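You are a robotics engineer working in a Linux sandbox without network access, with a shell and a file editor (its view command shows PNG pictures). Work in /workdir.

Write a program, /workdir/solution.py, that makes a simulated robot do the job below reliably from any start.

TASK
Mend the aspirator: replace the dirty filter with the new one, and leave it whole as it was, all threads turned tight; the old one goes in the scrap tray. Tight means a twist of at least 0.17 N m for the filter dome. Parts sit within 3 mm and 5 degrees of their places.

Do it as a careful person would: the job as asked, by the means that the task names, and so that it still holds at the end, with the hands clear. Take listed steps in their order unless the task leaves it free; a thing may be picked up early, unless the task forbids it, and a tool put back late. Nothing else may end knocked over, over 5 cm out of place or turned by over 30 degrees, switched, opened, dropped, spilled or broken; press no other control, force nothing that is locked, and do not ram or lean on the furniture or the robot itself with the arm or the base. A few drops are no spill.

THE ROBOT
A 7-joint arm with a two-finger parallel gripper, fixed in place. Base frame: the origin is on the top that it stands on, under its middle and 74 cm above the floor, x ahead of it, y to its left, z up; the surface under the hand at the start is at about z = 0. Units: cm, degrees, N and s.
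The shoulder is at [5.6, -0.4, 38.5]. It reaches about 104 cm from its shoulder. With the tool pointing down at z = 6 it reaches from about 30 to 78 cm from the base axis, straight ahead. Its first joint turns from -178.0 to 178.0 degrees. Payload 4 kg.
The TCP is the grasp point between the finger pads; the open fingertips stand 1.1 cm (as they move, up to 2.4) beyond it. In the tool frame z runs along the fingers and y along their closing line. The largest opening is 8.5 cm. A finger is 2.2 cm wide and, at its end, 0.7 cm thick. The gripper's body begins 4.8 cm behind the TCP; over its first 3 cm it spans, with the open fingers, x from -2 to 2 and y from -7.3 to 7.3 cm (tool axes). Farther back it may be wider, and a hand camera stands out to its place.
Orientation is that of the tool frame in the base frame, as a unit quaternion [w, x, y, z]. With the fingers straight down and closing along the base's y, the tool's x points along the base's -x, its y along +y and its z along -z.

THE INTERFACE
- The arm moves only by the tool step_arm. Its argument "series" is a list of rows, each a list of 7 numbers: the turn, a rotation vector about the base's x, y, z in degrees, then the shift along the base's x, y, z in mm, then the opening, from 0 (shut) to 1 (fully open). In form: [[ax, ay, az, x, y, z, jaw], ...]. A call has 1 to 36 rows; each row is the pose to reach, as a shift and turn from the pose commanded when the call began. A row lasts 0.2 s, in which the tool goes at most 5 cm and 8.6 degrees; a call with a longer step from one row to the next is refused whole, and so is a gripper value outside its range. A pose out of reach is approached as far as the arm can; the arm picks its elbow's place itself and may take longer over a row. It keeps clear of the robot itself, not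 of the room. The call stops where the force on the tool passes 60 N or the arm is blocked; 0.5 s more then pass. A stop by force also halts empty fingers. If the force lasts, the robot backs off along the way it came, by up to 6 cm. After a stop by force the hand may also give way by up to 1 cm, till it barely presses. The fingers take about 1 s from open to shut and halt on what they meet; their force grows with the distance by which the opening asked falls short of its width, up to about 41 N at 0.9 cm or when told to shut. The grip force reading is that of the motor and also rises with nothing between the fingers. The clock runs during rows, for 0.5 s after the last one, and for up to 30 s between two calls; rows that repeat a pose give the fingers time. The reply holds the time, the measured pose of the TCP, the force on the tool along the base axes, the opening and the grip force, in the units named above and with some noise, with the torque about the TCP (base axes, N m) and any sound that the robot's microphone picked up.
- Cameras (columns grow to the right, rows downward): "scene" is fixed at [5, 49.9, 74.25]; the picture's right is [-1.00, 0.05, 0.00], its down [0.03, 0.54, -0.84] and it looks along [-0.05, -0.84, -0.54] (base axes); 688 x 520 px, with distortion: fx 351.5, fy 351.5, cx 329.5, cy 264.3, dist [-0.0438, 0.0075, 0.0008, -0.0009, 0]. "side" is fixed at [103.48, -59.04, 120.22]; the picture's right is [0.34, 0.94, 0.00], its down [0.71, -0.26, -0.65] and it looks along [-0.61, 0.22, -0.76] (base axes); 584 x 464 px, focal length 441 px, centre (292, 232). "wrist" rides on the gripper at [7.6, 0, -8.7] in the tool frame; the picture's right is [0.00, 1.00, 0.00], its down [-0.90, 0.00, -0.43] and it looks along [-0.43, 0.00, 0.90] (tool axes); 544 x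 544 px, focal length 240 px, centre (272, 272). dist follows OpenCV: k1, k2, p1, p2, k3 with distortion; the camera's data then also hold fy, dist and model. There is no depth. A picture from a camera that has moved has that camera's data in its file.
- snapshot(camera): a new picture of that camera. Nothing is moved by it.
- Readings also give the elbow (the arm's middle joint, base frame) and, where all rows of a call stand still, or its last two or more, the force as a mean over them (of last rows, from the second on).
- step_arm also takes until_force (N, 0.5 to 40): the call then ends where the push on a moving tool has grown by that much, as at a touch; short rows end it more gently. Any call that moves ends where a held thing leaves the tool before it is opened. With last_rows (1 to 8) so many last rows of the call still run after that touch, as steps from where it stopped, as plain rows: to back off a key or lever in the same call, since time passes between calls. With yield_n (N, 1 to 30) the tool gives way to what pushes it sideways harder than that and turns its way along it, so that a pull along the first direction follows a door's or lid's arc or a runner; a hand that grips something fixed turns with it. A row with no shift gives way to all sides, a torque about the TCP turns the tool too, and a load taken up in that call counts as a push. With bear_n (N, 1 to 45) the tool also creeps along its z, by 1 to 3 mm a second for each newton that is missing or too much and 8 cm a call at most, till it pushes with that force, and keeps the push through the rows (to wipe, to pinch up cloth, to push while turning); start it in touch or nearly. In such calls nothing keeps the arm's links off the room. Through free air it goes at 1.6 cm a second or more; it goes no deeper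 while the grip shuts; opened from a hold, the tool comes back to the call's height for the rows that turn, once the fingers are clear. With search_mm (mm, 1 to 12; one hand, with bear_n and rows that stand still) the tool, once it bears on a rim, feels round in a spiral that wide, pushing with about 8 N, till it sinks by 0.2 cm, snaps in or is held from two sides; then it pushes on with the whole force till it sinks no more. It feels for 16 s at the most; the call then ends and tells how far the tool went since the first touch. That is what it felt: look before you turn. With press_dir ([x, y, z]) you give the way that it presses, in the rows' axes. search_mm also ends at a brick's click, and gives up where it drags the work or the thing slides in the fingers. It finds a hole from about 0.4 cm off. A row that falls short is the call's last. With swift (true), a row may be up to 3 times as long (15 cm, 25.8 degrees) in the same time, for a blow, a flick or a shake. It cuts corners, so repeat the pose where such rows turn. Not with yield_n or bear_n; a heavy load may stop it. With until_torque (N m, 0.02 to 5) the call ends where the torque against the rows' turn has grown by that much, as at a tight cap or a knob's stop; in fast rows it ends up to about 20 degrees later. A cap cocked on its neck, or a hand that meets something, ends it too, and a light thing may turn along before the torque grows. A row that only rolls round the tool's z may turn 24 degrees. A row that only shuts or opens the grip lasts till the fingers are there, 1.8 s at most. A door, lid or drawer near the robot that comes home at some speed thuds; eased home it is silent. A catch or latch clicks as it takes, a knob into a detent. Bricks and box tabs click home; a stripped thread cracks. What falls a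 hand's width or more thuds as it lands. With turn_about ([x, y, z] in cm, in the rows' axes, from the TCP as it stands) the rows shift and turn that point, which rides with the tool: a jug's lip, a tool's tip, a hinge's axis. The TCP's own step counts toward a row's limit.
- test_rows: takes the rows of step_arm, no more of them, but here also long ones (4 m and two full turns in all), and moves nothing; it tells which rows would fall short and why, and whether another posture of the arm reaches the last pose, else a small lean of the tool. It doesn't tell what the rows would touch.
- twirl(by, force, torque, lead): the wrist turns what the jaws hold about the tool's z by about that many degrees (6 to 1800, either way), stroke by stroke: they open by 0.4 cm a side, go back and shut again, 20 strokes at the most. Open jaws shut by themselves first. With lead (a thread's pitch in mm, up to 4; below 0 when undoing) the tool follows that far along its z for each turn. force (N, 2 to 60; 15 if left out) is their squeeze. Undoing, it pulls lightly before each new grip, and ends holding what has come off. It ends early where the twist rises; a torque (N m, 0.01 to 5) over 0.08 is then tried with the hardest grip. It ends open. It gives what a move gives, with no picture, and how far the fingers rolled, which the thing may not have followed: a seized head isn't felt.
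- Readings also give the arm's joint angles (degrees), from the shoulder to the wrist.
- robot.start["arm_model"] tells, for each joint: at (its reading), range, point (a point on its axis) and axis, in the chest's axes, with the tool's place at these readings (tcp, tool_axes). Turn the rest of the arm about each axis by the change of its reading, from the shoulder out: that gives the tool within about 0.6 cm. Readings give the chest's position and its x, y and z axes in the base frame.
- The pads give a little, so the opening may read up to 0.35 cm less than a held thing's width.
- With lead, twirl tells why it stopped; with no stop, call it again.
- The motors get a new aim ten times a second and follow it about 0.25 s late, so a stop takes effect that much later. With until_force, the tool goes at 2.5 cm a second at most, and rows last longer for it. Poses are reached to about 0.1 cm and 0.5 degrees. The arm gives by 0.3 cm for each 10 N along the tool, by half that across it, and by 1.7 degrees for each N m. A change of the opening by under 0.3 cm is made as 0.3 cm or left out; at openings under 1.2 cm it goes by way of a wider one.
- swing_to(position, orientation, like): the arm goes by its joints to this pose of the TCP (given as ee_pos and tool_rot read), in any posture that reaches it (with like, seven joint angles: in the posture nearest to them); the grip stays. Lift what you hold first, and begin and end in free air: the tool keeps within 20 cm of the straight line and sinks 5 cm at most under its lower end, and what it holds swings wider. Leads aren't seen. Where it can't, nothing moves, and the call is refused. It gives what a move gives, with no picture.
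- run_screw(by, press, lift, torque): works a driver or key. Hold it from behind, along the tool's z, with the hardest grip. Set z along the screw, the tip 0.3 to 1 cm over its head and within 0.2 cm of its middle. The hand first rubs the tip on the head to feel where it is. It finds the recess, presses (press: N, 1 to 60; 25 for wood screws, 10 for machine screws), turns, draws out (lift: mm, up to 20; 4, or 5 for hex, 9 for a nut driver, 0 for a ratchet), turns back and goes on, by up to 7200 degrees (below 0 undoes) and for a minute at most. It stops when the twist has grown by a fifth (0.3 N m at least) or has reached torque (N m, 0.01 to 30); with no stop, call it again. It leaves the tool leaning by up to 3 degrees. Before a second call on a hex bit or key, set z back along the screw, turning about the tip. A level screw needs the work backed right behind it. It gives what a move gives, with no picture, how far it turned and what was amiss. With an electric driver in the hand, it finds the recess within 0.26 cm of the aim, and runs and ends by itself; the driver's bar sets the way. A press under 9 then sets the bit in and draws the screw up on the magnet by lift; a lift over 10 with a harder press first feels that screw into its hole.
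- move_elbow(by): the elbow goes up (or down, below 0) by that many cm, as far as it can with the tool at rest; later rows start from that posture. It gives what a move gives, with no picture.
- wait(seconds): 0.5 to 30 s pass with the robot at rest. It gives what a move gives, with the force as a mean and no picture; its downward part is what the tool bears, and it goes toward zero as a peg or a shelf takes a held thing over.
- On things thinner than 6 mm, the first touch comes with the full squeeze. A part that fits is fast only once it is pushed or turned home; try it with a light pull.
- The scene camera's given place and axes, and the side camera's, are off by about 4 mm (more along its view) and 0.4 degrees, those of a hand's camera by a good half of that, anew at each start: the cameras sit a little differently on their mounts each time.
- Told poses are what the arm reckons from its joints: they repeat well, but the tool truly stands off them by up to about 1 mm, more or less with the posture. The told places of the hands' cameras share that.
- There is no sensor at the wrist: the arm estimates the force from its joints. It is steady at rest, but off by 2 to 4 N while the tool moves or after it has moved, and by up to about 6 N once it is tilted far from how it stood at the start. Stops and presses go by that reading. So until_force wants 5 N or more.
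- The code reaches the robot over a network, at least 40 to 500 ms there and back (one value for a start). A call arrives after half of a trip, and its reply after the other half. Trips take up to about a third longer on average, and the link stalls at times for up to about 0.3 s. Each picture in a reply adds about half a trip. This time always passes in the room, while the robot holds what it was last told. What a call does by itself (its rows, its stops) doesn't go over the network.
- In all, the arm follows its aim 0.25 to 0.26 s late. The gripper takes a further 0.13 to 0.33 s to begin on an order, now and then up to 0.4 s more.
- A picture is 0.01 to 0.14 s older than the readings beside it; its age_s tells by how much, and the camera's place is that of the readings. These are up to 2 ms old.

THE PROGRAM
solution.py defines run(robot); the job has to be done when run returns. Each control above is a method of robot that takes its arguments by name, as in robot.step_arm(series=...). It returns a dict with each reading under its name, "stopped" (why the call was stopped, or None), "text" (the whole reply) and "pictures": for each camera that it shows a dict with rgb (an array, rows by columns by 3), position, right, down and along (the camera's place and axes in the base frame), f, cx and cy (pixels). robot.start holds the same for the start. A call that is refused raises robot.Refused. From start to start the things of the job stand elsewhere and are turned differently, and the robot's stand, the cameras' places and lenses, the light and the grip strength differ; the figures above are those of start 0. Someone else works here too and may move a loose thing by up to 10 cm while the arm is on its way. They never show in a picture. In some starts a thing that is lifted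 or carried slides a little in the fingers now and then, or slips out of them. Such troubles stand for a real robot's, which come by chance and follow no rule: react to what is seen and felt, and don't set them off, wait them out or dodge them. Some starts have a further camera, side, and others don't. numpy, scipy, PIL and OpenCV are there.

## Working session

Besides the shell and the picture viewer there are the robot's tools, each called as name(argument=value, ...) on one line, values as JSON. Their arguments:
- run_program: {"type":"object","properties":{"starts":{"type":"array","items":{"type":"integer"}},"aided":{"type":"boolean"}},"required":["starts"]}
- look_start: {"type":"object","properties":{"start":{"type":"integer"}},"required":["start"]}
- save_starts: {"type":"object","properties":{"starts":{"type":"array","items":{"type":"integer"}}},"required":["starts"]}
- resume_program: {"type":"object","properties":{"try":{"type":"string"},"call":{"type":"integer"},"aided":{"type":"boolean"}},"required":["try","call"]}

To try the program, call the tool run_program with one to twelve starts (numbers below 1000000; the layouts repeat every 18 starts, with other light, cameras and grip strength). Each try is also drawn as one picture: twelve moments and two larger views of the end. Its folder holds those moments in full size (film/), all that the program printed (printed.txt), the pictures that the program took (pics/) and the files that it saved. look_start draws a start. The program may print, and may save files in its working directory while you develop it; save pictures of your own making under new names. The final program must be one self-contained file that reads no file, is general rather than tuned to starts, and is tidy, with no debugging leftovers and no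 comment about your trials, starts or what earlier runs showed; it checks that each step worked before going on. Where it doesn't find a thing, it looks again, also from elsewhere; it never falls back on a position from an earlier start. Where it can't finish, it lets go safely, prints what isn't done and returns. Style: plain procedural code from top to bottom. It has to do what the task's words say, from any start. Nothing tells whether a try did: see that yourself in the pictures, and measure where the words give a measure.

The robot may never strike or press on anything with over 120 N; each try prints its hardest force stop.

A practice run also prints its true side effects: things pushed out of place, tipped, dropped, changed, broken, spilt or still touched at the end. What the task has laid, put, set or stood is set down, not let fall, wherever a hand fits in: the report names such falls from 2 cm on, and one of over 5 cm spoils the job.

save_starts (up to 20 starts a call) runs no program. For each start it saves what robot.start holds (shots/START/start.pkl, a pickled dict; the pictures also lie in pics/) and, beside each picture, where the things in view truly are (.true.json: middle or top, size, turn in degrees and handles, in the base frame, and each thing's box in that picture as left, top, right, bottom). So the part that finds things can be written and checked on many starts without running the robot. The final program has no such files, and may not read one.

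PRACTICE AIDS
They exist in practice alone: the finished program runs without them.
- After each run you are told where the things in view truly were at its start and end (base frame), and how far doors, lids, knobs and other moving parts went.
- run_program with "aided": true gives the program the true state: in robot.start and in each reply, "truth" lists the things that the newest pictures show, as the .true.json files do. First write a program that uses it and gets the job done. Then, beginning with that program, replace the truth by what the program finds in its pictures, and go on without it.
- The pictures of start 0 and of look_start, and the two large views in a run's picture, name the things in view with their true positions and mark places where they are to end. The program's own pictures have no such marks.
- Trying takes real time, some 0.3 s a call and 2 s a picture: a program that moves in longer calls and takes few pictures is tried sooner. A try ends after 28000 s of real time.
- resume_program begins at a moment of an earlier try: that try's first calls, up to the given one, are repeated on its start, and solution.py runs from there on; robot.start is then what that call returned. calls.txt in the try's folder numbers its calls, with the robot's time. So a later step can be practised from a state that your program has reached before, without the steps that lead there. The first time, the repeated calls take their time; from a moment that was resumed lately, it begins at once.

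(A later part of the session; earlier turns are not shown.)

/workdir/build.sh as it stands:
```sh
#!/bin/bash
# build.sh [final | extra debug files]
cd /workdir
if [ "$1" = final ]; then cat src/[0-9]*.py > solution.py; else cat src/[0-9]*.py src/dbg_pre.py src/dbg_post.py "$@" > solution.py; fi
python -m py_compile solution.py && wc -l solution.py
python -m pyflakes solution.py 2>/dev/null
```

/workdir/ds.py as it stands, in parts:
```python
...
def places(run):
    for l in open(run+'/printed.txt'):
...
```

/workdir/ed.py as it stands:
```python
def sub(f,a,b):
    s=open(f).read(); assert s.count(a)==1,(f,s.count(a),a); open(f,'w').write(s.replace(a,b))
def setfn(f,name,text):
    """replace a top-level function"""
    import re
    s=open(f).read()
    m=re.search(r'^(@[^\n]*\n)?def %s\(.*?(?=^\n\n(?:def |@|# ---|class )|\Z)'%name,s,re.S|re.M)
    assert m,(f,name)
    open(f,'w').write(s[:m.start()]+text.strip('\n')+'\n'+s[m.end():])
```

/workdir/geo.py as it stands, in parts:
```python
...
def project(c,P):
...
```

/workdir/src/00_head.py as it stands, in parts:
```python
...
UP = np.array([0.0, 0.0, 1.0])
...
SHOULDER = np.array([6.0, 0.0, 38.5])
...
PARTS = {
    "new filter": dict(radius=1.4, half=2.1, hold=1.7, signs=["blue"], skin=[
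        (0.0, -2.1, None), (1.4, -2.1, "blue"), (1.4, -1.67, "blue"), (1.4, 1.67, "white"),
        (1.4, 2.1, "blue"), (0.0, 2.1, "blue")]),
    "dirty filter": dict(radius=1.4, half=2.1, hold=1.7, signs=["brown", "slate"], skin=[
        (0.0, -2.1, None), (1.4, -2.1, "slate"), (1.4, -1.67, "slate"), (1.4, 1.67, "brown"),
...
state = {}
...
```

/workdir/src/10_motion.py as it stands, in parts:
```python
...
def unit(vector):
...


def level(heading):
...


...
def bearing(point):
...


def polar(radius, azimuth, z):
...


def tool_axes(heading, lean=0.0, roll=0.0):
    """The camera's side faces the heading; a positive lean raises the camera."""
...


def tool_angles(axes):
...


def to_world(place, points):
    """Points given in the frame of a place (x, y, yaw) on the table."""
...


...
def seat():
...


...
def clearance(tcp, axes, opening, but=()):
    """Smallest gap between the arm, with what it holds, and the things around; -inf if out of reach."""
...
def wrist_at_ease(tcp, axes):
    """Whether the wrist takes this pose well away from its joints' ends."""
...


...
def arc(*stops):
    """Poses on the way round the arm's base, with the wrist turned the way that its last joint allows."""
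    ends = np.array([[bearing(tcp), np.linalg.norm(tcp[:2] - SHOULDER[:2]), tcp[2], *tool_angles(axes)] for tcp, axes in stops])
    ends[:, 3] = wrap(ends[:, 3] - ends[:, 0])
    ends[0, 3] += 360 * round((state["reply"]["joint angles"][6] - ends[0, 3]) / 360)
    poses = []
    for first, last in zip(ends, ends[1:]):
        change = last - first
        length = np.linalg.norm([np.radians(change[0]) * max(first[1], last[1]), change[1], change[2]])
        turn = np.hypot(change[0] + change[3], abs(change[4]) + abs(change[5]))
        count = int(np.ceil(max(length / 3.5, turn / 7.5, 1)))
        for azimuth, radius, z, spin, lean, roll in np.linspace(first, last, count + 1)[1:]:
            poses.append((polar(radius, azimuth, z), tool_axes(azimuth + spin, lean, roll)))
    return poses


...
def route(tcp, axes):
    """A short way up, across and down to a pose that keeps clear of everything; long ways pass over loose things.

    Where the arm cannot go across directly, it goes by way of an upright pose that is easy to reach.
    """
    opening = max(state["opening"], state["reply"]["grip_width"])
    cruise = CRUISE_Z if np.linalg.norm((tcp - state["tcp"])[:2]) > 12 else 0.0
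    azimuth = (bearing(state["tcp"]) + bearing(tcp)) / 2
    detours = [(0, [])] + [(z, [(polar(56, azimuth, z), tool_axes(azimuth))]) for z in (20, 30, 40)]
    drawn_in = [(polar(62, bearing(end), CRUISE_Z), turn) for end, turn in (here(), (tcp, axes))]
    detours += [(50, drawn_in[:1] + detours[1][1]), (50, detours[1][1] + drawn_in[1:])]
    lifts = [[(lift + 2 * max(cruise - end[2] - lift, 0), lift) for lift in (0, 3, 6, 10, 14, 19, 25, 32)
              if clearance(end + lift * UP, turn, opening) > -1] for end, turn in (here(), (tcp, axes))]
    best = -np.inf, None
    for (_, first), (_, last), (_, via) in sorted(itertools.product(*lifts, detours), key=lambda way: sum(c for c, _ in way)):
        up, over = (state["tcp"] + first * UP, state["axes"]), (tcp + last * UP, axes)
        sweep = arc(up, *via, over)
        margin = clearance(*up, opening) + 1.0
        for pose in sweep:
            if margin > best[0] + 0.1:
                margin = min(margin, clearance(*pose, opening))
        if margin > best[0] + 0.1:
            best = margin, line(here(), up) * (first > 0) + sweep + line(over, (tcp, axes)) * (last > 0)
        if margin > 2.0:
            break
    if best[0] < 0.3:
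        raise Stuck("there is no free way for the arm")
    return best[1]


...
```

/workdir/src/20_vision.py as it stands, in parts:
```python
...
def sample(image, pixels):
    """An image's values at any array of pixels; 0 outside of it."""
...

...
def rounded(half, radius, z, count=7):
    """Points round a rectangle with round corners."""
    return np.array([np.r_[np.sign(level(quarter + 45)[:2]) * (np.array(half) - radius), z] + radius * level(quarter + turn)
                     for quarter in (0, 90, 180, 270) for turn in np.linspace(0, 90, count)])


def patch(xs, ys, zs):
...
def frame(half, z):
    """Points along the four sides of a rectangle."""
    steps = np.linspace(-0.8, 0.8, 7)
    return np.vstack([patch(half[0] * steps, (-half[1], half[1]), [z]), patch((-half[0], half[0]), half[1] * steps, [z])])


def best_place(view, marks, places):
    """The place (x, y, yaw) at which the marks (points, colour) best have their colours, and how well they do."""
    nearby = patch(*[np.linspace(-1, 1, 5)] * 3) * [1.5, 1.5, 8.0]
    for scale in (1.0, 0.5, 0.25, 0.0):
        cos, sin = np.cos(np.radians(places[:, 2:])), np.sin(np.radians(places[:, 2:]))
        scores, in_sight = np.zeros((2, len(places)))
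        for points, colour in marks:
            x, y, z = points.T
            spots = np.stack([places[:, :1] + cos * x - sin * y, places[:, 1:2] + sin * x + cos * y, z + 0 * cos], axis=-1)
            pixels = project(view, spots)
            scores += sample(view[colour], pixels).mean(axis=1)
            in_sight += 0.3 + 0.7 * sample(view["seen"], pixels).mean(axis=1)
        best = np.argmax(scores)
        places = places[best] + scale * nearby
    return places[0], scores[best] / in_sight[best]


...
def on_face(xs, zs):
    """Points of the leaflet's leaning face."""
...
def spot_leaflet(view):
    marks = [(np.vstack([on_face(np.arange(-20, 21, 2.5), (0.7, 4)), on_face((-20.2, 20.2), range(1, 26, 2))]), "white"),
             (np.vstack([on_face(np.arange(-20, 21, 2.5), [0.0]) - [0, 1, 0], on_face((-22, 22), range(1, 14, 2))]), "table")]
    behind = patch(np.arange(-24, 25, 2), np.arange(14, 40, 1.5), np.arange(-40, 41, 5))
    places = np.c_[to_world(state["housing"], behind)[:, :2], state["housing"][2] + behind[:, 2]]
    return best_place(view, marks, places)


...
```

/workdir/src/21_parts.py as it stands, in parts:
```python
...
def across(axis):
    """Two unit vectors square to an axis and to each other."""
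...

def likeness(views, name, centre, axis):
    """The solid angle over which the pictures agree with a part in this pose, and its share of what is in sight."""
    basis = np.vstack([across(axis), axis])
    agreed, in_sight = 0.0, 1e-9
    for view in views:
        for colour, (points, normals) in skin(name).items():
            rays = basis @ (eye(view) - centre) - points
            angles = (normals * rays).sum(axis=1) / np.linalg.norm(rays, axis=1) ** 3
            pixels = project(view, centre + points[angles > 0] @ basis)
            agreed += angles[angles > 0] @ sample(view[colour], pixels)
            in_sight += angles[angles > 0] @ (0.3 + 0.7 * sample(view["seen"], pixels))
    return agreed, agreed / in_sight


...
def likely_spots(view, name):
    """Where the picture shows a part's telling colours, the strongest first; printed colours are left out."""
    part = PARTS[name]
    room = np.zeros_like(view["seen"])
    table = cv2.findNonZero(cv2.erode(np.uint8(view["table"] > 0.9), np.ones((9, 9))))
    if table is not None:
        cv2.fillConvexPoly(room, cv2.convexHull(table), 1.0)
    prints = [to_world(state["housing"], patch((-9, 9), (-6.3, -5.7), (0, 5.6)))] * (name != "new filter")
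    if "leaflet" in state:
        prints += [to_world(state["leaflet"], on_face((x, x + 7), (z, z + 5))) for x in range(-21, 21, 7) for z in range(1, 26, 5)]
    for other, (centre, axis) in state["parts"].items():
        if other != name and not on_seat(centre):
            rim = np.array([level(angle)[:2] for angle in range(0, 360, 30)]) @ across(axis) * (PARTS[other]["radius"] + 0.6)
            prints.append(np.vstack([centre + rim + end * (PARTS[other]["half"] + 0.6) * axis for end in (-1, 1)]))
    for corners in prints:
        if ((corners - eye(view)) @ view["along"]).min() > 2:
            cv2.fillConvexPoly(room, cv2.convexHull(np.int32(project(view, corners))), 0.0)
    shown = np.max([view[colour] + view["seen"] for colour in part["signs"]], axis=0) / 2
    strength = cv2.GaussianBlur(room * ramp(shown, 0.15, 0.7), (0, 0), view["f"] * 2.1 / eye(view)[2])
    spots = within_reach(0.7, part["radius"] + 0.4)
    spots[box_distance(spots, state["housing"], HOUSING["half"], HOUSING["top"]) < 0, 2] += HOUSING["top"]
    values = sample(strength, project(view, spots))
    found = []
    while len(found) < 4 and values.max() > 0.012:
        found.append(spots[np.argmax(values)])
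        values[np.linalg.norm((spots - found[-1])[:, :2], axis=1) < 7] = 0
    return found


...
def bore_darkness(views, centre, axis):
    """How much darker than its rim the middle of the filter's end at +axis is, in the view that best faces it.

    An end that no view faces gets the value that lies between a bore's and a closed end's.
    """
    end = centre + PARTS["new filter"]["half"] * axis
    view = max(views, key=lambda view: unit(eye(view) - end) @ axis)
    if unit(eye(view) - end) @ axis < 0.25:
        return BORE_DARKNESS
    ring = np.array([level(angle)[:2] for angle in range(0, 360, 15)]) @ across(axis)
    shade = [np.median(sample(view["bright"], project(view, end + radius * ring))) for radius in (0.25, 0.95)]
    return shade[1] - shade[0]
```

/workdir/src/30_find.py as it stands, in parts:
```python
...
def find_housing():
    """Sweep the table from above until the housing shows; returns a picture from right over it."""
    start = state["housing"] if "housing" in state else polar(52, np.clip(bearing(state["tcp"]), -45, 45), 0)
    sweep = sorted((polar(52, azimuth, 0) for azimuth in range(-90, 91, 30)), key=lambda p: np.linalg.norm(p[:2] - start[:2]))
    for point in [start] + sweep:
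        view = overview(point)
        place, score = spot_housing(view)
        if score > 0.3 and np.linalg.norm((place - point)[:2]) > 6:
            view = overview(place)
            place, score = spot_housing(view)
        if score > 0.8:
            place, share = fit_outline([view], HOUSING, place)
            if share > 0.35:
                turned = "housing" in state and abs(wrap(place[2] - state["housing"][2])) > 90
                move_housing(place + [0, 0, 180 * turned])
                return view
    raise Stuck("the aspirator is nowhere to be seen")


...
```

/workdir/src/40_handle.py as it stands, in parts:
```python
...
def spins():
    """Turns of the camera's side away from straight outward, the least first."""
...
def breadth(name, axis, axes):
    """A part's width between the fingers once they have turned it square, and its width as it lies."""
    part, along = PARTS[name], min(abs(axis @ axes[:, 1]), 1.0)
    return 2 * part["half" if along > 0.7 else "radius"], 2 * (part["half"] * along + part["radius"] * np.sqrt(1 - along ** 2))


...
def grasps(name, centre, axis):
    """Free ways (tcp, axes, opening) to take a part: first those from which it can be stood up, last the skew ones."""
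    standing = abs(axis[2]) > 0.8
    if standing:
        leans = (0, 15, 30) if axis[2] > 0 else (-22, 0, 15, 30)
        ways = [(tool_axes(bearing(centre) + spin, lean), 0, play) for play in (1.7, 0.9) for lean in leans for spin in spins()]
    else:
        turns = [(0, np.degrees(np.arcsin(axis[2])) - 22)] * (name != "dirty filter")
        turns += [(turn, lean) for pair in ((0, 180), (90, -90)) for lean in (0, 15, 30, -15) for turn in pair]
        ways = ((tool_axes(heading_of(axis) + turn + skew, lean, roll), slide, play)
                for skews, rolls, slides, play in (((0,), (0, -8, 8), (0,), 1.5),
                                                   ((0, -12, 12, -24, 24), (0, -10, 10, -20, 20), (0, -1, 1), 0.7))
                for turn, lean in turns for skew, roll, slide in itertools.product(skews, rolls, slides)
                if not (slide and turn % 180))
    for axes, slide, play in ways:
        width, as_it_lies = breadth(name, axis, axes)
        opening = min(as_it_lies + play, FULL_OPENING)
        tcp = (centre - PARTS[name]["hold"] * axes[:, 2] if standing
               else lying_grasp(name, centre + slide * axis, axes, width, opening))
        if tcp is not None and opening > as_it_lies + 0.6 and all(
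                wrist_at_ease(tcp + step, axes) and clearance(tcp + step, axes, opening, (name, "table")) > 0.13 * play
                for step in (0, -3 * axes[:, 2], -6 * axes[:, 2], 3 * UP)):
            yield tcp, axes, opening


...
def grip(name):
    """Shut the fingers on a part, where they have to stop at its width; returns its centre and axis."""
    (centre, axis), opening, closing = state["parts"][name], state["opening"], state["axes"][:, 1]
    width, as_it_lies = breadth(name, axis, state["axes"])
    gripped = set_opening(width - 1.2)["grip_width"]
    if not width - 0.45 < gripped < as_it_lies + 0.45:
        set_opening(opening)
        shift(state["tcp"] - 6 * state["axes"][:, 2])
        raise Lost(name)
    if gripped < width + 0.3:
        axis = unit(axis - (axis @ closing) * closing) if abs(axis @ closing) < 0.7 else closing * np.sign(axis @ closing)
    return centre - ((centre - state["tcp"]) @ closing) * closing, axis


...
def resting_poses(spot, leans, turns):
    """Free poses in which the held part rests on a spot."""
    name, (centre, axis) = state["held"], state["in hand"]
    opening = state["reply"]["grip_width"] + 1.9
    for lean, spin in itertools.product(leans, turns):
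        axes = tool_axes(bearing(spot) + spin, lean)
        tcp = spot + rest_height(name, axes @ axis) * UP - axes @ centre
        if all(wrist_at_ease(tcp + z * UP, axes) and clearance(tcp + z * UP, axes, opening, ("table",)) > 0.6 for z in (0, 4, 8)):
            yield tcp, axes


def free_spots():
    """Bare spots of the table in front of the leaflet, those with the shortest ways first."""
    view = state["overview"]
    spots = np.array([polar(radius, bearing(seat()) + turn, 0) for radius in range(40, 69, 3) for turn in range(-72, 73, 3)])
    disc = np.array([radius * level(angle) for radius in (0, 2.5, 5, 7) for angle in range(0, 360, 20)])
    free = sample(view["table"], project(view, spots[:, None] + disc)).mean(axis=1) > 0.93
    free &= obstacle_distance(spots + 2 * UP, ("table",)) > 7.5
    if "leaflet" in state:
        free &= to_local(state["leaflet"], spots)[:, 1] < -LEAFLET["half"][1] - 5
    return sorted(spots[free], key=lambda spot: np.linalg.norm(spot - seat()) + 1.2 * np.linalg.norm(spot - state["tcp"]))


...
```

View /workdir/a.png

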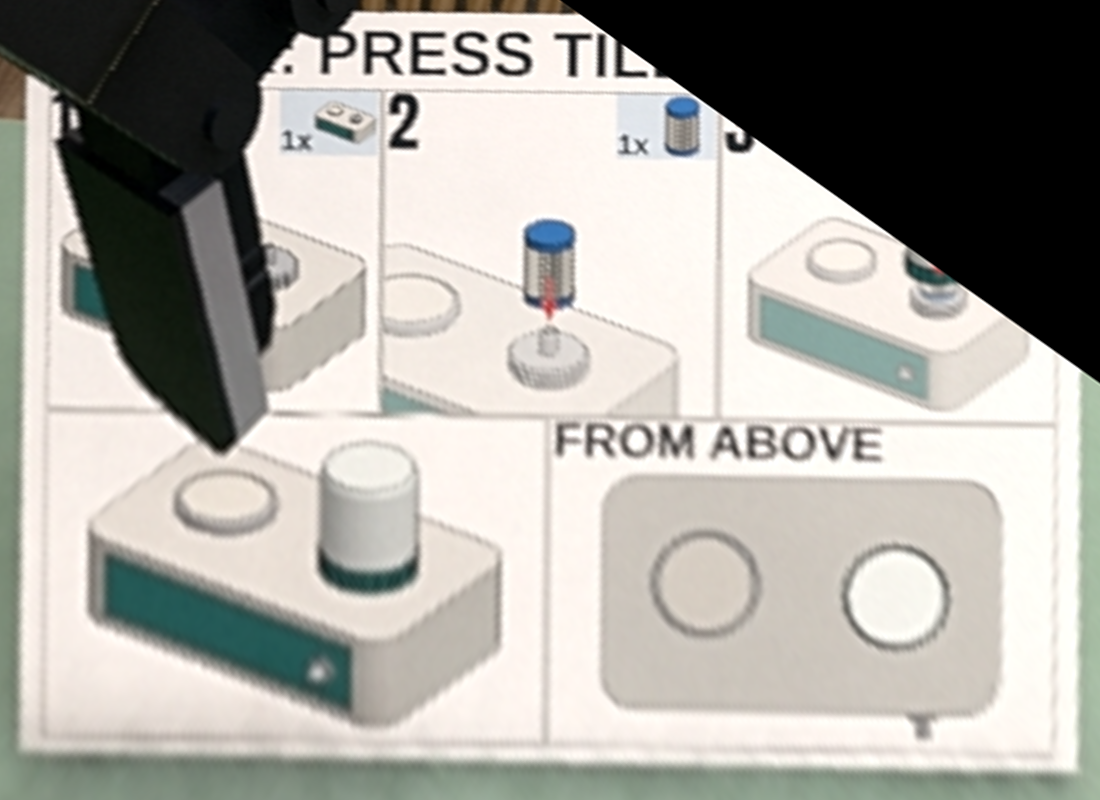

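```bash
cd /workdir; python - <<'EOF'
from ed import *
m,v,p,f,h,j=['src/'+x+'.py' for x in ('10_motion','20_vision','21_parts','30_find','40_handle','50_job')]
sub(m,'''    ends = np.array([[bearing(tcp), np.linalg.norm(tcp[:2] - SHOULDER[:2]), tcp[2], *tool_angles(axes)] for tcp, axes in stops])
''','''    ends = np.array([[bearing(tcp), np.linalg.norm(tcp[:2] - SHOULDER[:2]), tcp[2], *tool_angles(axes)]
                     for tcp, axes in stops])
''')
sub(m,'''    best = -np.inf, None
    for (_, first), (_, last), (_, via) in sorted(itertools.product(*lifts, detours), key=lambda way: sum(c for c, _ in way)):
''','''    ways = sorted(itertools.product(*lifts, detours), key=lambda way: sum(cost for cost, _ in way))
    best = -np.inf, None
    for (_, first), (_, last), (_, via) in ways:
''')
sub(v,'''    return np.array([np.r_[np.sign(level(quarter + 45)[:2]) * (np.array(half) - radius), z] + radius * level(quarter + turn)
''','''    inner = np.array(half) - radius
    return np.array([np.r_[np.sign(level(quarter + 45)[:2]) * inner, z] + radius * level(quarter + turn)
''')
sub(v,'''    return np.vstack([patch(half[0] * steps, (-half[1], half[1]), [z]), patch((-half[0], half[0]), half[1] * steps, [z])])
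''','''    return np.vstack([patch(half[0] * steps, (-half[1], half[1]), [z]),
                      patch((-half[0], half[0]), half[1] * steps, [z])])
''')
sub(v,'''            spots = np.stack([places[:, :1] + cos * x - sin * y, places[:, 1:2] + sin * x + cos * y, z + 0 * cos], axis=-1)
            pixels = project(view, spots)
''','''            spots = [places[:, :1] + cos * x - sin * y, places[:, 1:2] + sin * x + cos * y, z + 0 * cos]
            pixels = project(view, np.stack(spots, axis=-1))
''')
sub(v,'''    marks = [(np.vstack([on_face(np.arange(-20, 21, 2.5), (0.7, 4)), on_face((-20.2, 20.2), range(1, 26, 2))]), "white"),
             (np.vstack([on_face(np.arange(-20, 21, 2.5), [0.0]) - [0, 1, 0], on_face((-22, 22), range(1, 14, 2))]), "table")]
''','''    along = np.arange(-20, 21, 2.5)
    marks = [(np.vstack([on_face(along, (0.7, 4)), on_face((-20.2, 20.2), range(1, 26, 2))]), "white"),
             (np.vstack([on_face(along, [0.0]) - [0, 1, 0], on_face((-22, 22), range(1, 14, 2))]), "table")]
''')
sub(p,'''        prints += [to_world(state["leaflet"], on_face((x, x + 7), (z, z + 5))) for x in range(-21, 21, 7) for z in range(1, 26, 5)]
''','''        prints += [to_world(state["leaflet"], on_face((x, x + 7), (z, z + 5)))
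                   for x in range(-21, 21, 7) for z in range(1, 26, 5)]
''')
sub(p,'''            rim = np.array([level(angle)[:2] for angle in range(0, 360, 30)]) @ across(axis) * (PARTS[other]["radius"] + 0.6)
''','''            rim = (PARTS[other]["radius"] + 0.6) * circle(axis)
''')
sub(p,'''    ring = np.array([level(angle)[:2] for angle in range(0, 360, 15)]) @ across(axis)
    shade = [np.median(sample(view["bright"], project(view, end + radius * ring))) for radius in (0.25, 0.95)]
''','''    shade = [np.median(sample(view["bright"], project(view, end + radius * circle(axis)))) for radius in (0.25, 0.95)]
''')
sub(p,'''def likeness(''','''def circle(axis):
    """Unit vectors all round an axis."""
    return np.array([level(angle)[:2] for angle in range(0, 360, 15)]) @ across(axis)


def likeness(''')
sub(p,'''the strongest first; printed colours are left out."""''','''the strongest first, leaving out prints and other parts."""''')
sub(f,'''    sweep = sorted((polar(52, azimuth, 0) for azimuth in range(-90, 91, 30)), key=lambda p: np.linalg.norm(p[:2] - start[:2]))
''','''    sweep = [polar(52, azimuth, 0) for azimuth in range(-90, 91, 30)]
    sweep.sort(key=lambda point: np.linalg.norm(point[:2] - start[:2]))
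''')
sub(h,'''    return 2 * part["half" if along > 0.7 else "radius"], 2 * (part["half"] * along + part["radius"] * np.sqrt(1 - along ** 2))
''','''    as_it_lies = 2 * (part["half"] * along + part["radius"] * np.sqrt(1 - along ** 2))
    return 2 * part["half" if along > 0.7 else "radius"], as_it_lies
''')
sub(h,'''        ways = [(tool_axes(bearing(centre) + spin, lean), 0, play) for play in (1.7, 0.9) for lean in leans for spin in spins()]
''','''        ways = [(tool_axes(bearing(centre) + spin, lean), 0, play)
                for play in (1.7, 0.9) for lean in leans for spin in spins()]
''')
sub(h,'''        axis = unit(axis - (axis @ closing) * closing) if abs(axis @ closing) < 0.7 else closing * np.sign(axis @ closing)
''','''        along = axis @ closing
        axis = unit(axis - along * closing) if abs(along) < 0.7 else np.sign(along) * closing
''')
sub(h,'''        if all(wrist_at_ease(tcp + z * UP, axes) and clearance(tcp + z * UP, axes, opening, ("table",)) > 0.6 for z in (0, 4, 8)):
''','''        if all(wrist_at_ease(tcp + z * UP, axes) and clearance(tcp + z * UP, axes, opening, ("table",)) > 0.6
               for z in (0, 4, 8)):
''')
sub(h,'''    spots = np.array([polar(radius, bearing(seat()) + turn, 0) for radius in range(40, 69, 3) for turn in range(-72, 73, 3)])
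''','''    spots = np.array([polar(radius, bearing(seat()) + turn, 0)
                      for radius in range(40, 69, 3) for turn in range(-72, 73, 3)])
''')
sub(h,'''    return sorted(spots[free], key=lambda spot: np.linalg.norm(spot - seat()) + 1.2 * np.linalg.norm(spot - state["tcp"]))
''','''    ways = np.linalg.norm(spots - seat(), axis=1) + 1.2 * np.linalg.norm(spots - state["tcp"], axis=1)
    return spots[free][np.argsort(ways[free])]
''')
EOF
./build.sh final; python lint.py; grep -n "free_spots\|len(free" mc.py | head -3; timeout 200 python mc.py 5 "new filter" 2 | tail -3
```

```text
1242 solution.py
undefined set()
long lines []
54:            if 'free place' in str(e): print('  inhand',state['in hand'][0].round(1),state['in hand'][1].round(2),upright_lean(state['in hand'][1]),len(free_spots()))
15 t0 [0 0 1 1]
16 t0 [0 0 1 1]
Counter({'rows': 2730, 'takes': 59, 'views2': 20, 'views1': 4})
```

run_program(starts=[108,109,110,111,112,113,114,115,116,117,118,119])

```text
start 108: the program ran to its end; ended at 336 s after 103 calls; force stops 0; side effects: none; picture: runs/022_start108/film.png
truly, at the start (base frame, cm): aspirator middle [59.4, -15.1, 4.2], turned 141.0 degrees; new filter middle [70.0, -31.7, 2.3], turned -154.0 degrees; filter dome middle [55.3, -12.6, 9.1], turned 141.0 degrees; dirty filter middle [55.3, -12.6, 9.1], turned 141.0 degrees; scrap tray top [41.4, -1.1, 0.4], turned 115.0 degrees; filter leaflet middle [32.7, -22.1, 13.3], turned 140.0 degrees; scrap tray middle [41.4, -1.1, 1.4], turned 115.0 degrees
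truly, at the end (base frame, cm): aspirator middle [59.3, -15.1, 4.2], turned 142.0 degrees; new filter middle [55.2, -12.5, 9.1], turned 166.0 degrees; filter dome middle [55.2, -12.5, 9.1], turned -36.0 degrees; dirty filter middle [41.6, -1.1, 2.5], turned 154.0 degrees; scrap tray top [41.4, -1.1, 0.4], turned 115.0 degrees; filter leaflet middle [32.7, -22.1, 13.3], turned 140.0 degrees; scrap tray middle [41.4, -1.1, 1.4], turned 115.0 degrees; filter board middle [73.1, -28.7, 0.5], turned 136.0 degrees
The new filter is in, the dome is tight and the dirty filter is in the scrap tray.

start 109: the program ran to its end; ended at 398 s after 130 calls; force stops 0; side effects: none; picture: runs/022_start109/film.png
truly, at the start (base frame, cm): aspirator middle [60.7, -11.2, 4.2], turned 143.0 degrees; new filter middle [70.5, -24.7, 2.3], turned -147.0 degrees; filter dome middle [56.5, -8.8, 9.1], turned 143.0 degrees; dirty filter middle [56.5, -8.8, 9.1], turned 143.0 degrees; scrap tray top [41.9, 0.1, 0.4], turned 133.0 degrees; filter leaflet middle [38.8, -26.6, 13.3], turned 148.0 degrees; scrap tray middle [41.9, 0.1, 1.4], turned 133.0 degrees; filter board middle [69.4, -28.1, 0.5], turned 139.0 degrees
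truly, at the end (base frame, cm): aspirator middle [60.7, -11.2, 4.2], turned 143.0 degrees; new filter middle [56.5, -8.8, 9.1], turned 137.0 degrees; filter dome middle [56.5, -8.8, 9.1], turned -35.0 degrees; dirty filter middle [41.9, 0.1, 2.5], turned 152.0 degrees; scrap tray top [41.9, 0.1, 0.4], turned 133.0 degrees; filter leaflet middle [38.8, -26.6, 13.3], turned 148.0 degrees; scrap tray middle [41.9, 0.1, 1.4], turned 133.0 degrees; filter board middle [69.4, -28.1, 0.5], turned 139.0 degrees
The new filter is in, the dome is tight and the dirty filter is in the scrap tray.

start 110: the program ran to its end; ended at 379 s after 107 calls; force stops 0; side effects: none; picture: runs/022_start110/film.png
truly, at the start (base frame, cm): aspirator middle [36.4, 48.7, 4.2], turned 92.0 degrees; new filter middle [30.9, 23.2, 1.9], turned -154.0 degrees; filter dome middle [35.6, 53.4, 9.1], turned 92.0 degrees; dirty filter middle [35.6, 53.4, 9.1], turned 92.0 degrees; scrap tray top [32.9, 73.2, 0.4], turned 82.0 degrees; filter leaflet middle [10.5, 49.8, 13.3], turned 87.0 degrees
truly, at the end (base frame, cm): aspirator middle [36.2, 48.7, 4.2], turned 94.0 degrees; new filter middle [35.3, 53.4, 9.1], turned -16.0 degrees; filter dome middle [35.3, 53.4, 9.1], turned -85.0 degrees; dirty filter middle [33.1, 74.2, 2.5], turned 103.0 degrees; scrap tray top [32.9, 73.3, 0.4], turned 82.0 degrees; filter leaflet middle [10.5, 49.8, 13.3], turned 87.0 degrees; scrap tray middle [32.9, 73.3, 1.4], turned 82.0 degrees; filter board middle [33.3, 29.6, 0.5], turned 97.0 degrees
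The new filter is in, the dome is tight and the dirty filter is in the scrap tray.

start 111: the program ran to its end; ended at 366 s after 118 calls; force stops 0; side effects: none; picture: runs/022_start111/film.png
truly, at the start (base frame, cm): aspirator middle [58.3, -14.1, 4.2], turned 146.0 degrees; new filter middle [70.3, -30.0, 2.3], turned 80.0 degrees; filter dome middle [54.0, -11.9, 9.1], turned 146.0 degrees; dirty filter middle [54.0, -11.9, 9.1], turned 146.0 degrees; scrap tray top [39.8, -3.3, 0.4], turned 142.0 degrees; scrap tray middle [39.8, -3.3, 1.4], turned 142.0 degrees
truly, at the end (base frame, cm): aspirator middle [58.2, -14.1, 4.2], turned 147.0 degrees; new filter middle [53.8, -12.0, 9.1], turned 157.0 degrees; filter dome middle [53.8, -12.0, 9.1], turned -37.0 degrees; dirty filter middle [39.7, -3.3, 2.5], turned 155.0 degrees; scrap tray top [39.8, -3.3, 0.4], turned 142.0 degrees; filter leaflet middle [31.9, -27.2, 13.3], turned 123.0 degrees; scrap tray middle [39.8, -3.3, 1.4], turned 142.0 degrees; filter board middle [69.1, -34.0, 0.5], turned 144.0 degrees
The new filter is in, the dome is tight and the dirty filter is in the scrap tray.

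start 112: the program ran to its end; ended at 380 s after 120 calls; force stops 0; side effects: none; picture: runs/022_start112/film.png
truly, at the start (base frame, cm): aspirator middle [61.5, -12.3, 4.2], turned 152.0 degrees; new filter middle [74.4, -27.7, 2.3], turned 42.0 degrees; filter dome middle [57.0, -10.6, 9.1], turned 152.0 degrees; dirty filter middle [57.0, -10.6, 9.1], turned 152.0 degrees; scrap tray top [43.8, -0.5, 0.4], turned 126.0 degrees; scrap tray middle [43.8, -0.5, 1.4], turned 126.0 degrees; filter leaflet middle [40.4, -26.9, 13.3], turned 145.0 degrees
truly, at the end (base frame, cm): aspirator middle [61.4, -12.4, 4.2], turned 152.0 degrees; new filter middle [56.9, -10.6, 9.1], turned 174.0 degrees; filter dome middle [56.9, -10.6, 9.1], turned -38.0 degrees; dirty filter middle [43.8, -0.4, 2.5], turned 166.0 degrees; scrap tray top [43.8, -0.5, 0.4], turned 126.0 degrees; filter leaflet middle [40.4, -26.9, 13.3], turned 145.0 degrees; scrap tray middle [43.8, -0.5, 1.4], turned 126.0 degrees; filter board middle [74.2, -30.9, 0.5], turned 119.0 degrees
The new filter is in, the dome is tight and the dirty filter is in the scrap tray.

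start 113: the program ran to its end; ended at 375 s after 127 calls; force stops 0; side effects: none; picture: runs/022_start113/film.png
truly, at the start (base frame, cm): aspirator middle [54.1, -19.5, 4.2], turned 121.0 degrees; new filter middle [66.4, -38.7, 2.3], turned -121.0 degrees; filter dome middle [51.1, -15.7, 9.1], turned 121.0 degrees; dirty filter middle [51.1, -15.7, 9.1], turned 121.0 degrees; scrap tray top [35.4, -5.8, 0.4], turned 145.0 degrees; scrap tray middle [35.4, -5.8, 1.4], turned 145.0 degrees; filter leaflet middle [39.5, -36.6, 13.3], turned 133.0 degrees
truly, at the end (base frame, cm): aspirator middle [54.0, -19.5, 4.2], turned 120.0 degrees; new filter middle [51.1, -15.6, 9.1], turned 163.0 degrees; filter dome middle [51.1, -15.6, 9.1], turned -67.0 degrees; dirty filter middle [35.4, -5.8, 2.5], turned 129.0 degrees; scrap tray top [35.4, -5.8, 0.4], turned 145.0 degrees; filter leaflet middle [39.5, -36.6, 13.3], turned 133.0 degrees; scrap tray middle [35.4, -5.8, 1.4], turned 145.0 degrees; filter board middle [67.0, -36.1, 0.5], turned 138.0 degrees
The new filter is in, the dome is tight and the dirty filter is in the scrap tray.

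start 114: the program ran to its end; ended at 407 s after 134 calls; force stops 0; side effects: none; picture: runs/022_start114/film.png
truly, at the start (base frame, cm): aspirator middle [6.4, -60.3, 4.2], turned -42.0 degrees; new filter middle [1.1, -36.6, 2.3], turned 21.0 degrees; filter dome middle [10.4, -63.1, 9.1], turned -42.0 degrees; dirty filter middle [10.4, -63.1, 9.1], turned -42.0 degrees; scrap tray top [30.1, -71.0, 0.4], turned -79.0 degrees; filter board middle [-0.4, -39.2, 0.5], turned -39.0 degrees; filter leaflet middle [34.2, -44.8, 13.3], turned -52.0 degrees
truly, at the end (base frame, cm): aspirator middle [6.6, -60.1, 4.2], turned -41.0 degrees; new filter middle [10.6, -62.9, 9.1], turned 91.0 degrees; filter dome middle [10.6, -62.9, 9.1], turned -118.0 degrees; dirty filter middle [29.9, -71.3, 2.5], turned -29.0 degrees; scrap tray top [30.1, -71.0, 0.4], turned -79.0 degrees; filter leaflet middle [34.2, -44.8, 13.3], turned -52.0 degrees; scrap tray middle [30.1, -71.0, 1.4], turned -79.0 degrees; filter board middle [-0.4, -39.2, 0.5], turned -39.0 degrees
The new filter is in, the dome is tight and the dirty filter is in the scrap tray.

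start 115: the program ran to its end; ended at 374 s after 129 calls; force stops 0; side effects: none; picture: runs/022_start115/film.png
truly, at the start (base frame, cm): aspirator middle [13.3, -57.0, 4.2], turned -39.0 degrees; new filter middle [9.1, -44.0, 1.4], turned -28.0 degrees; filter dome middle [17.4, -59.6, 9.1], turned -39.0 degrees; dirty filter middle [17.4, -59.6, 9.1], turned -39.0 degrees; scrap tray top [30.5, -71.8, 0.4], turned -62.0 degrees; filter leaflet middle [37.4, -50.4, 13.3], turned -40.0 degrees; filter board middle [-0.4, -44.2, 0.5], turned -38.0 degrees; scrap tray middle [30.5, -71.8, 1.4], turned -62.0 degrees
truly, at the end (base frame, cm): aspirator middle [13.4, -56.9, 4.2], turned -39.0 degrees; new filter middle [17.5, -59.4, 9.1], turned -55.0 degrees; filter dome middle [17.5, -59.4, 9.1], turned 154.0 degrees; dirty filter middle [30.5, -72.0, 2.5], turned -32.0 degrees; scrap tray top [30.5, -71.8, 0.4], turned -62.0 degrees; filter leaflet middle [37.4, -50.4, 13.3], turned -40.0 degrees; scrap tray middle [30.5, -71.8, 1.4], turned -62.0 degrees; filter board middle [-0.4, -44.2, 0.5], turned -38.0 degrees
The new filter is in, the dome is tight and the dirty filter is in the scrap tray.

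start 116: the program ran to its end; ended at 394 s after 122 calls; force stops 0; side effects: none; picture: runs/022_start116/film.png
truly, at the start (base frame, cm): aspirator middle [61.5, -8.8, 4.2], turned 136.0 degrees; new filter middle [76.8, -36.1, 1.4], turned 149.0 degrees; filter dome middle [57.6, -5.9, 9.1], turned 136.0 degrees; dirty filter middle [57.6, -5.9, 9.1], turned 136.0 degrees; scrap tray top [41.8, 2.3, 0.4], turned 129.0 degrees; filter leaflet middle [30.2, -21.8, 13.3], turned 149.0 degrees
truly, at the end (base frame, cm): aspirator middle [61.5, -8.8, 4.2], turned 136.0 degrees; new filter middle [57.6, -6.0, 9.1], turned -176.0 degrees; filter dome middle [57.6, -6.0, 9.1], turned -41.0 degrees; dirty filter middle [41.9, 2.3, 2.5], turned 147.0 degrees; scrap tray top [41.8, 2.3, 0.4], turned 129.0 degrees; scrap tray middle [41.8, 2.3, 1.4], turned 129.0 degrees; filter board middle [68.7, -25.4, 0.5], turned 126.0 degrees; filter leaflet middle [30.2, -21.8, 13.3], turned 149.0 degrees
The new filter is in, the dome is tight and the dirty filter is in the scrap tray.

start 117: the program ran to its end; ended at 329 s after 105 calls; force stops 0; side effects: none; picture: runs/022_start117/film.png
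truly, at the start (base frame, cm): aspirator middle [50.6, -6.7, 4.2], turned 145.0 degrees; new filter middle [64.0, -23.0, 2.3], turned 116.0 degrees; filter dome middle [46.3, -4.4, 9.1], turned 145.0 degrees; dirty filter middle [46.3, -4.4, 9.1], turned 145.0 degrees; scrap tray top [34.1, 4.5, 0.4], turned 135.0 degrees; filter board middle [61.7, -23.0, 0.5], turned 124.0 degrees; filter leaflet middle [27.1, -23.8, 13.3], turned 137.0 degrees; scrap tray middle [34.1, 4.5, 1.4], turned 135.0 degrees
truly, at the end (base frame, cm): aspirator middle [50.6, -6.7, 4.2], turned 144.0 degrees; new filter middle [46.4, -4.3, 9.1], turned 172.0 degrees; filter dome middle [46.4, -4.3, 9.1], turned -34.0 degrees; dirty filter middle [34.2, 4.5, 2.5], turned 160.0 degrees; scrap tray top [34.1, 4.5, 0.4], turned 135.0 degrees; scrap tray middle [34.1, 4.5, 1.4], turned 135.0 degrees; filter leaflet middle [27.1, -23.8, 13.3], turned 137.0 degrees; filter board middle [61.7, -23.0, 0.5], turned 124.0 degrees
The new filter is in, the dome is tight and the dirty filter is in the scrap tray.

start 118: the program ran to its end; ended at 449 s after 129 calls; force stops 0; side effects: none; picture: runs/022_start118/film.png
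truly, at the start (base frame, cm): aspirator middle [32.9, 48.6, 4.2], turned 93.0 degrees; new filter middle [30.5, 25.3, 2.3], turned 44.0 degrees; filter dome middle [32.0, 53.4, 9.1], turned 93.0 degrees; dirty filter middle [32.0, 53.4, 9.1], turned 93.0 degrees; scrap tray top [28.3, 70.9, 0.4], turned 66.0 degrees; filter board middle [28.9, 30.1, 0.5], turned 66.0 degrees
truly, at the end (base frame, cm): aspirator middle [32.5, 48.4, 4.2], turned 87.0 degrees; new filter middle [32.1, 53.3, 9.1], turned -133.0 degrees; filter dome middle [32.1, 53.3, 9.1], turned -90.0 degrees; dirty filter middle [28.5, 71.2, 2.5], turned 104.0 degrees; scrap tray top [28.3, 70.9, 0.4], turned 66.0 degrees; filter leaflet middle [7.2, 57.8, 13.3], turned 89.0 degrees; scrap tray middle [28.3, 70.9, 1.4], turned 66.0 degrees; filter board middle [28.9, 30.1, 0.5], turned 66.0 degrees
The new filter is in, the dome is tight and the dirty filter is in the scrap tray.

start 119: the program ran to its end; ended at 373 s after 107 calls; force stops 0; side effects: none; picture: runs/022_start119/film.png
truly, at the start (base frame, cm): aspirator middle [56.6, 9.7, 4.2], turned 35.0 degrees; new filter middle [38.5, -3.2, 2.3], turned 155.0 degrees; filter dome middle [60.2, 13.0, 9.1], turned 35.0 degrees; dirty filter middle [60.2, 13.0, 9.1], turned 35.0 degrees; scrap tray top [73.9, 29.3, 0.4], turned 70.0 degrees; filter leaflet middle [44.0, 32.9, 13.3], turned 35.0 degrees
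truly, at the end (base frame, cm): aspirator middle [56.5, 9.7, 4.2], turned 34.0 degrees; new filter middle [60.1, 12.9, 9.1], turned -167.0 degrees; filter dome middle [60.1, 12.9, 9.1], turned -142.0 degrees; dirty filter middle [74.4, 29.5, 2.5], turned 46.0 degrees; scrap tray top [73.9, 29.3, 0.4], turned 70.0 degrees; filter leaflet middle [44.0, 32.9, 13.3], turned 35.0 degrees; scrap tray middle [73.9, 29.3, 1.4], turned 70.0 degrees; filter board middle [42.8, -1.8, 0.5], turned 44.0 degrees
The new filter is in, the dome is tight and the dirty filter is in the scrap tray.
```

```bash
cd /workdir; ls runs/022_start118 runs/022_start118/film runs/022_start118/pics | head -70; tail -32 runs/022_start118/calls.txt | cut -c1-260
```

```text
runs/022_start118:
calls.txt
film
film.png
pics
printed.txt
solution.py

runs/022_start118/film:
00_0s.png
01_19s.png
02_38s.png
03_56s.png
04_79s.png
05_98s.png
06_121s.png
07_209s.png
08_251s.png
09_294s.png
10_359s.png
11_449s.png

runs/022_start118/pics:
000_scene.json
000_scene.png
000_side.json
000_side.png
000_wrist.json
000_wrist.png
004_wrist.json
004_wrist.png
006_wrist.json
006_wrist.png
009_wrist.json
009_wrist.png
011_wrist.json
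011_wrist.png
014_wrist.json
014_wrist.png
019_wrist.json
019_wrist.png
023_wrist.json
023_wrist.png
025_wrist.json
025_wrist.png
028_wrist.json
028_wrist.png
031_wrist.json
031_wrist.png
035_wrist.json
035_wrist.png
049_wrist.json
049_wrist.png
064_wrist.json
064_wrist.png
066_wrist.json
066_wrist.png
069_wrist.json
069_wrist.png
084_wrist.json
084_wrist.png
086_wrist.json
086_wrist.png
088_wrist.json
088_wrist.png
094_wrist.json
094_wrist.png
100_wrist.json
100_wrist.png
102_wrist.json
98 305.4 s snapshot
99 308.6 s step_arm
100 309.1 s snapshot
101 312.0 s step_arm
102 312.5 s snapshot
103 315.8 s step_arm
104 316.2 s snapshot
105 318.6 s step_arm
106 319.0 s snapshot
107 322.8 s step_arm
108 324.1 s step_arm
109 326.1 s step_arm
110 329.5 s step_arm
111 333.1 s step_arm
112 333.6 s snapshot
113 335.1 s step_arm
114 338.3 s step_arm
115 341.5 s step_arm
116 359.1 s step_arm
117 419.3 s twirl
118 421.2 s step_arm
119 425.4 s step_arm
120 427.3 s step_arm
121 432.0 s step_arm
122 434.0 s step_arm
123 435.4 s step_arm
124 437.8 s step_arm
125 439.0 s step_arm
126 443.2 s step_arm
127 444.5 s step_arm
128 447.1 s step_arm
129 449.2 s step_arm
```

View /workdir/runs/022_start118/film.png

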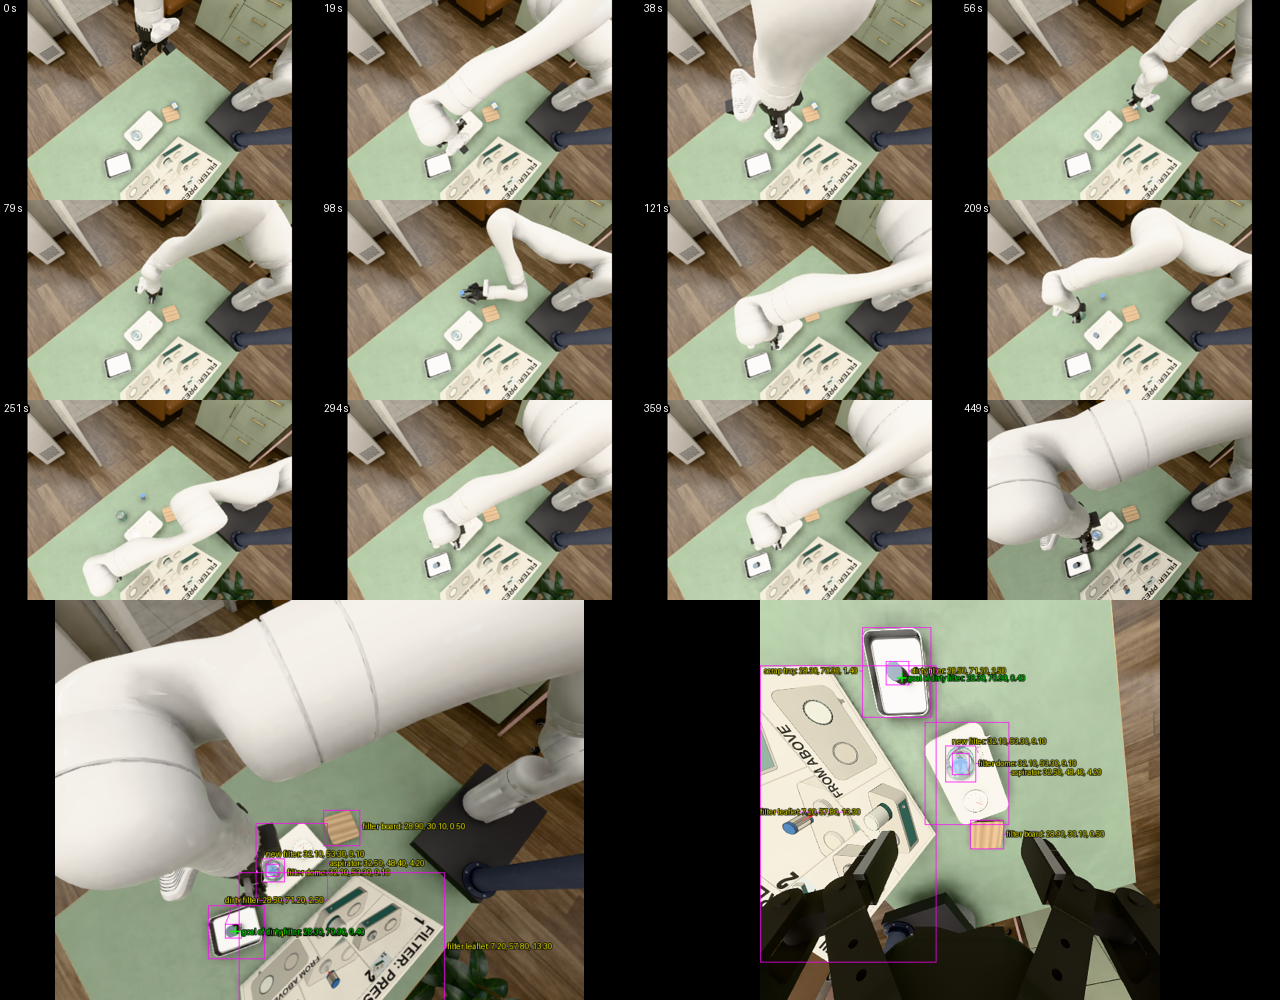

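```bash
cd /workdir; cp solution.py final_a.py; cat > solution.py <<'EOF'
import numpy as np
def run(robot):
    r = robot.start
    print(r['text'][:900])
    def yaw():
        s = robot.snapshot(camera='wrist')
        return [(t['name'], t['yaw'], t.get('centre')) for t in s['truth'] if t['name'] in ('aspirator', 'filter dome')]
    print(yaw())
    r = robot.step_arm(series=[[0,0,0,0,0,0,7/8.5]]*2)
    r = robot.step_arm(series=[[0,0,a,0,0,0,7/8.5] for a in (5,10,15,20)])
    m0 = r['moment']; print('free', r['moment'], r['joint angles'][6])
    r = robot.step_arm(series=[[0,0,0,0,0,0,4/8.5]]*2)
    print('gripped', r['moment'], r['force'], yaw())
    for k in range(10):
        r = robot.step_arm(series=[[0,0,-0.5,0,0,0,4/8.5],[0,0,-1,0,0,0,4/8.5],[0,0,-1,0,0,0,4/8.5]])
        print(k, r['moment'], r['force'], r['joint angles'][6], yaw())
    robot.step_arm(series=[[0,0,0,0,0,0,1]]*2)
EOF
```

```text
(no output)
```

resume_program(try="022_start118", call=117, aided=true)

```text
start 118: the program ran to its end; ended at 453 s after 26 calls; force stops 0; side effects: none; picture: runs/023_start118/film.png
truly, at the start (base frame, cm): aspirator middle [32.9, 48.6, 4.2], turned 93.0 degrees; new filter middle [30.5, 25.3, 2.3], turned 44.0 degrees; filter dome middle [32.0, 53.4, 9.1], turned 93.0 degrees; dirty filter middle [32.0, 53.4, 9.1], turned 93.0 degrees; scrap tray top [28.3, 70.9, 0.4], turned 66.0 degrees; filter board middle [28.9, 30.1, 0.5], turned 66.0 degrees
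truly, at the end (base frame, cm): aspirator middle [32.5, 48.4, 4.2], turned 87.0 degrees; new filter middle [32.2, 53.2, 9.1], turned -133.0 degrees; filter dome middle [32.2, 53.2, 9.1], turned -90.0 degrees; dirty filter middle [28.5, 71.2, 2.5], turned 104.0 degrees; scrap tray top [28.3, 70.9, 0.4], turned 66.0 degrees; scrap tray middle [28.3, 70.9, 1.4], turned 66.0 degrees; filter leaflet middle [7.2, 57.8, 13.3], turned 89.0 degrees; filter board middle [28.9, 30.1, 0.5], turned 66.0 degrees
time: 419.3
ee_pos: [31.99, 53.35, 10.45]
tool_rot: [-0.003, 0.888, -0.46, 0.012]
force: [-0.9, 0.4, -0.4]
mean force: [-0.81, 0.46, -0.38]
moment: [0.02, -0.19, 0.08]
grip_width: 6.48
grasp_force: 0.0
joint angles: [74.8, 57.5, 20.0, 74.0, -19.8, 51.5, -105.9]
elbow: [15.9, 34.21, 60.91]
chest position: [-0.0, -0.03, 38.47]
chest axes: [[1.0, 0.0, 0.0], [0.0, 1.0, 0.0], [0.0, 0.0, 1.0]]
fingers rolled: 692.0
strokes: 6
stopped: the twist at the wrist rose to the torque asked for
[('aspirator', 87.0, [32.5, 48.4, 4.2]), ('filter dome', -86.0, [32.1, 53.3, 9.1])]
free [0.0, 0.05, 0.0] -89.3
gripped [-0.09, 0.12, 0.04] [-1.3, -1.3, 1.0] [('aspirator', 87.0, [32.5, 48.4, 4.2]), ('filter dome', -86.0, [32.1, 53.3, 9.1])]
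0 [0.03, 0.1, 0.36] [-1.3, -2.4, 1.0] -89.7 [('aspirator', 87.0, [32.5, 48.4, 4.2]), ('filter dome', -86.0, [32.1, 53.3, 9.1])]
1 [0.11, 0.06, 0.33] [-1.5, -2.4, 1.0] -90.5 [('aspirator', 87.0, [32.5, 48.4, 4.2]), ('filter dome', -87.0, [32.1, 53.3, 9.1])]
2 [0.05, 0.04, 0.35] [-1.8, -2.1, 1.1] -91.3 [('aspirator', 87.0, [32.5, 48.4, 4.2]), ('filter dome', -88.0, [32.1, 53.3, 9.1])]
3 [0.1, -0.01, 0.33] [-2.0, -2.3, 0.9] -92.2 [('aspirator', 87.0, [32.5, 48.4, 4.2]), ('filter dome', -89.0, [32.1, 53.3, 9.1])]
4 [0.14, -0.09, 0.54] [-2.2, -2.6, 1.0] -92.8 [('aspirator', 87.0, [32.5, 48.4, 4.2]), ('filter dome', -90.0, [32.1, 53.3, 9.1])]
5 [0.01, -0.18, 0.95] [-2.1, -2.4, 0.8] -93.1 [('aspirator', 87.0, [32.5, 48.4, 4.2]), ('filter dome', -90.0, [32.1, 53.3, 9.1])]
6 [-0.14, -0.07, 1.13] [-2.4, -2.0, 0.7] -93.8 [('aspirator', 87.0, [32.5, 48.4, 4.2]), ('filter dome', -90.0, [32.1, 53.3, 9.1])]
7 [-0.15, 0.05, 1.2] [0.3, 0.2, 0.2] -94.4 [('aspirator', 87.0, [32.5, 48.4, 4.2]), ('filter dome', -90.0, [32.1, 53.3, 9.1])]
8 [-0.11, 0.11, 1.27] [0.9, 0.9, 0.4] -95.1 [('aspirator', 87.0, [32.5, 48.4, 4.2]), ('filter dome', -90.0, [32.1, 53.3, 9.1])]
9 [0.1, -0.13, 1.21] [0.1, 0.5, 0.1] -96.1 [('aspirator', 87.0, [32.5, 48.4, 4.2]), ('filter dome', -91.0, [32.2, 53.2, 9.1])]
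```

```bash
cd /workdir; cat > solution.py <<'EOF'
import numpy as np
def run(robot):
    r = robot.start
    print(' | '.join(l for l in r['text'].split('\n') if not l.startswith(('chest', 'elbow'))))
    def yaw():
        s = robot.snapshot(camera='wrist')
        return [(t['name'], t['yaw'], t.get('centre')) for t in s['truth'] if t['name'] in ('aspirator', 'filter dome')]
    print(yaw())
    if r['grip_width'] > 6:
        r = robot.step_arm(series=[[0,0,0,0,0,0,4/8.5]]*2)
        print('gripped', r['moment'], r['force'], yaw())
        for k in range(8):
            r = robot.step_arm(series=[[0,0,0.5,0,0,0,4/8.5],[0,0,1,0,0,0,4/8.5],[0,0,1,0,0,0,4/8.5]])
            print(k, r['moment'], r['joint angles'][6], yaw())
        robot.step_arm(series=[[0,0,0,0,0,0,1]]*2)
EOF
tail -14 runs/022_start108/calls.txt
```

```text
90 253.6 s step_arm
91 313.6 s twirl
92 314.8 s step_arm
93 318.6 s step_arm
94 320.2 s step_arm
95 321.5 s step_arm
96 323.1 s step_arm
97 324.3 s step_arm
98 326.3 s step_arm
99 327.1 s step_arm
100 330.7 s step_arm
101 332.3 s step_arm
102 334.4 s step_arm
103 336.1 s step_arm
```

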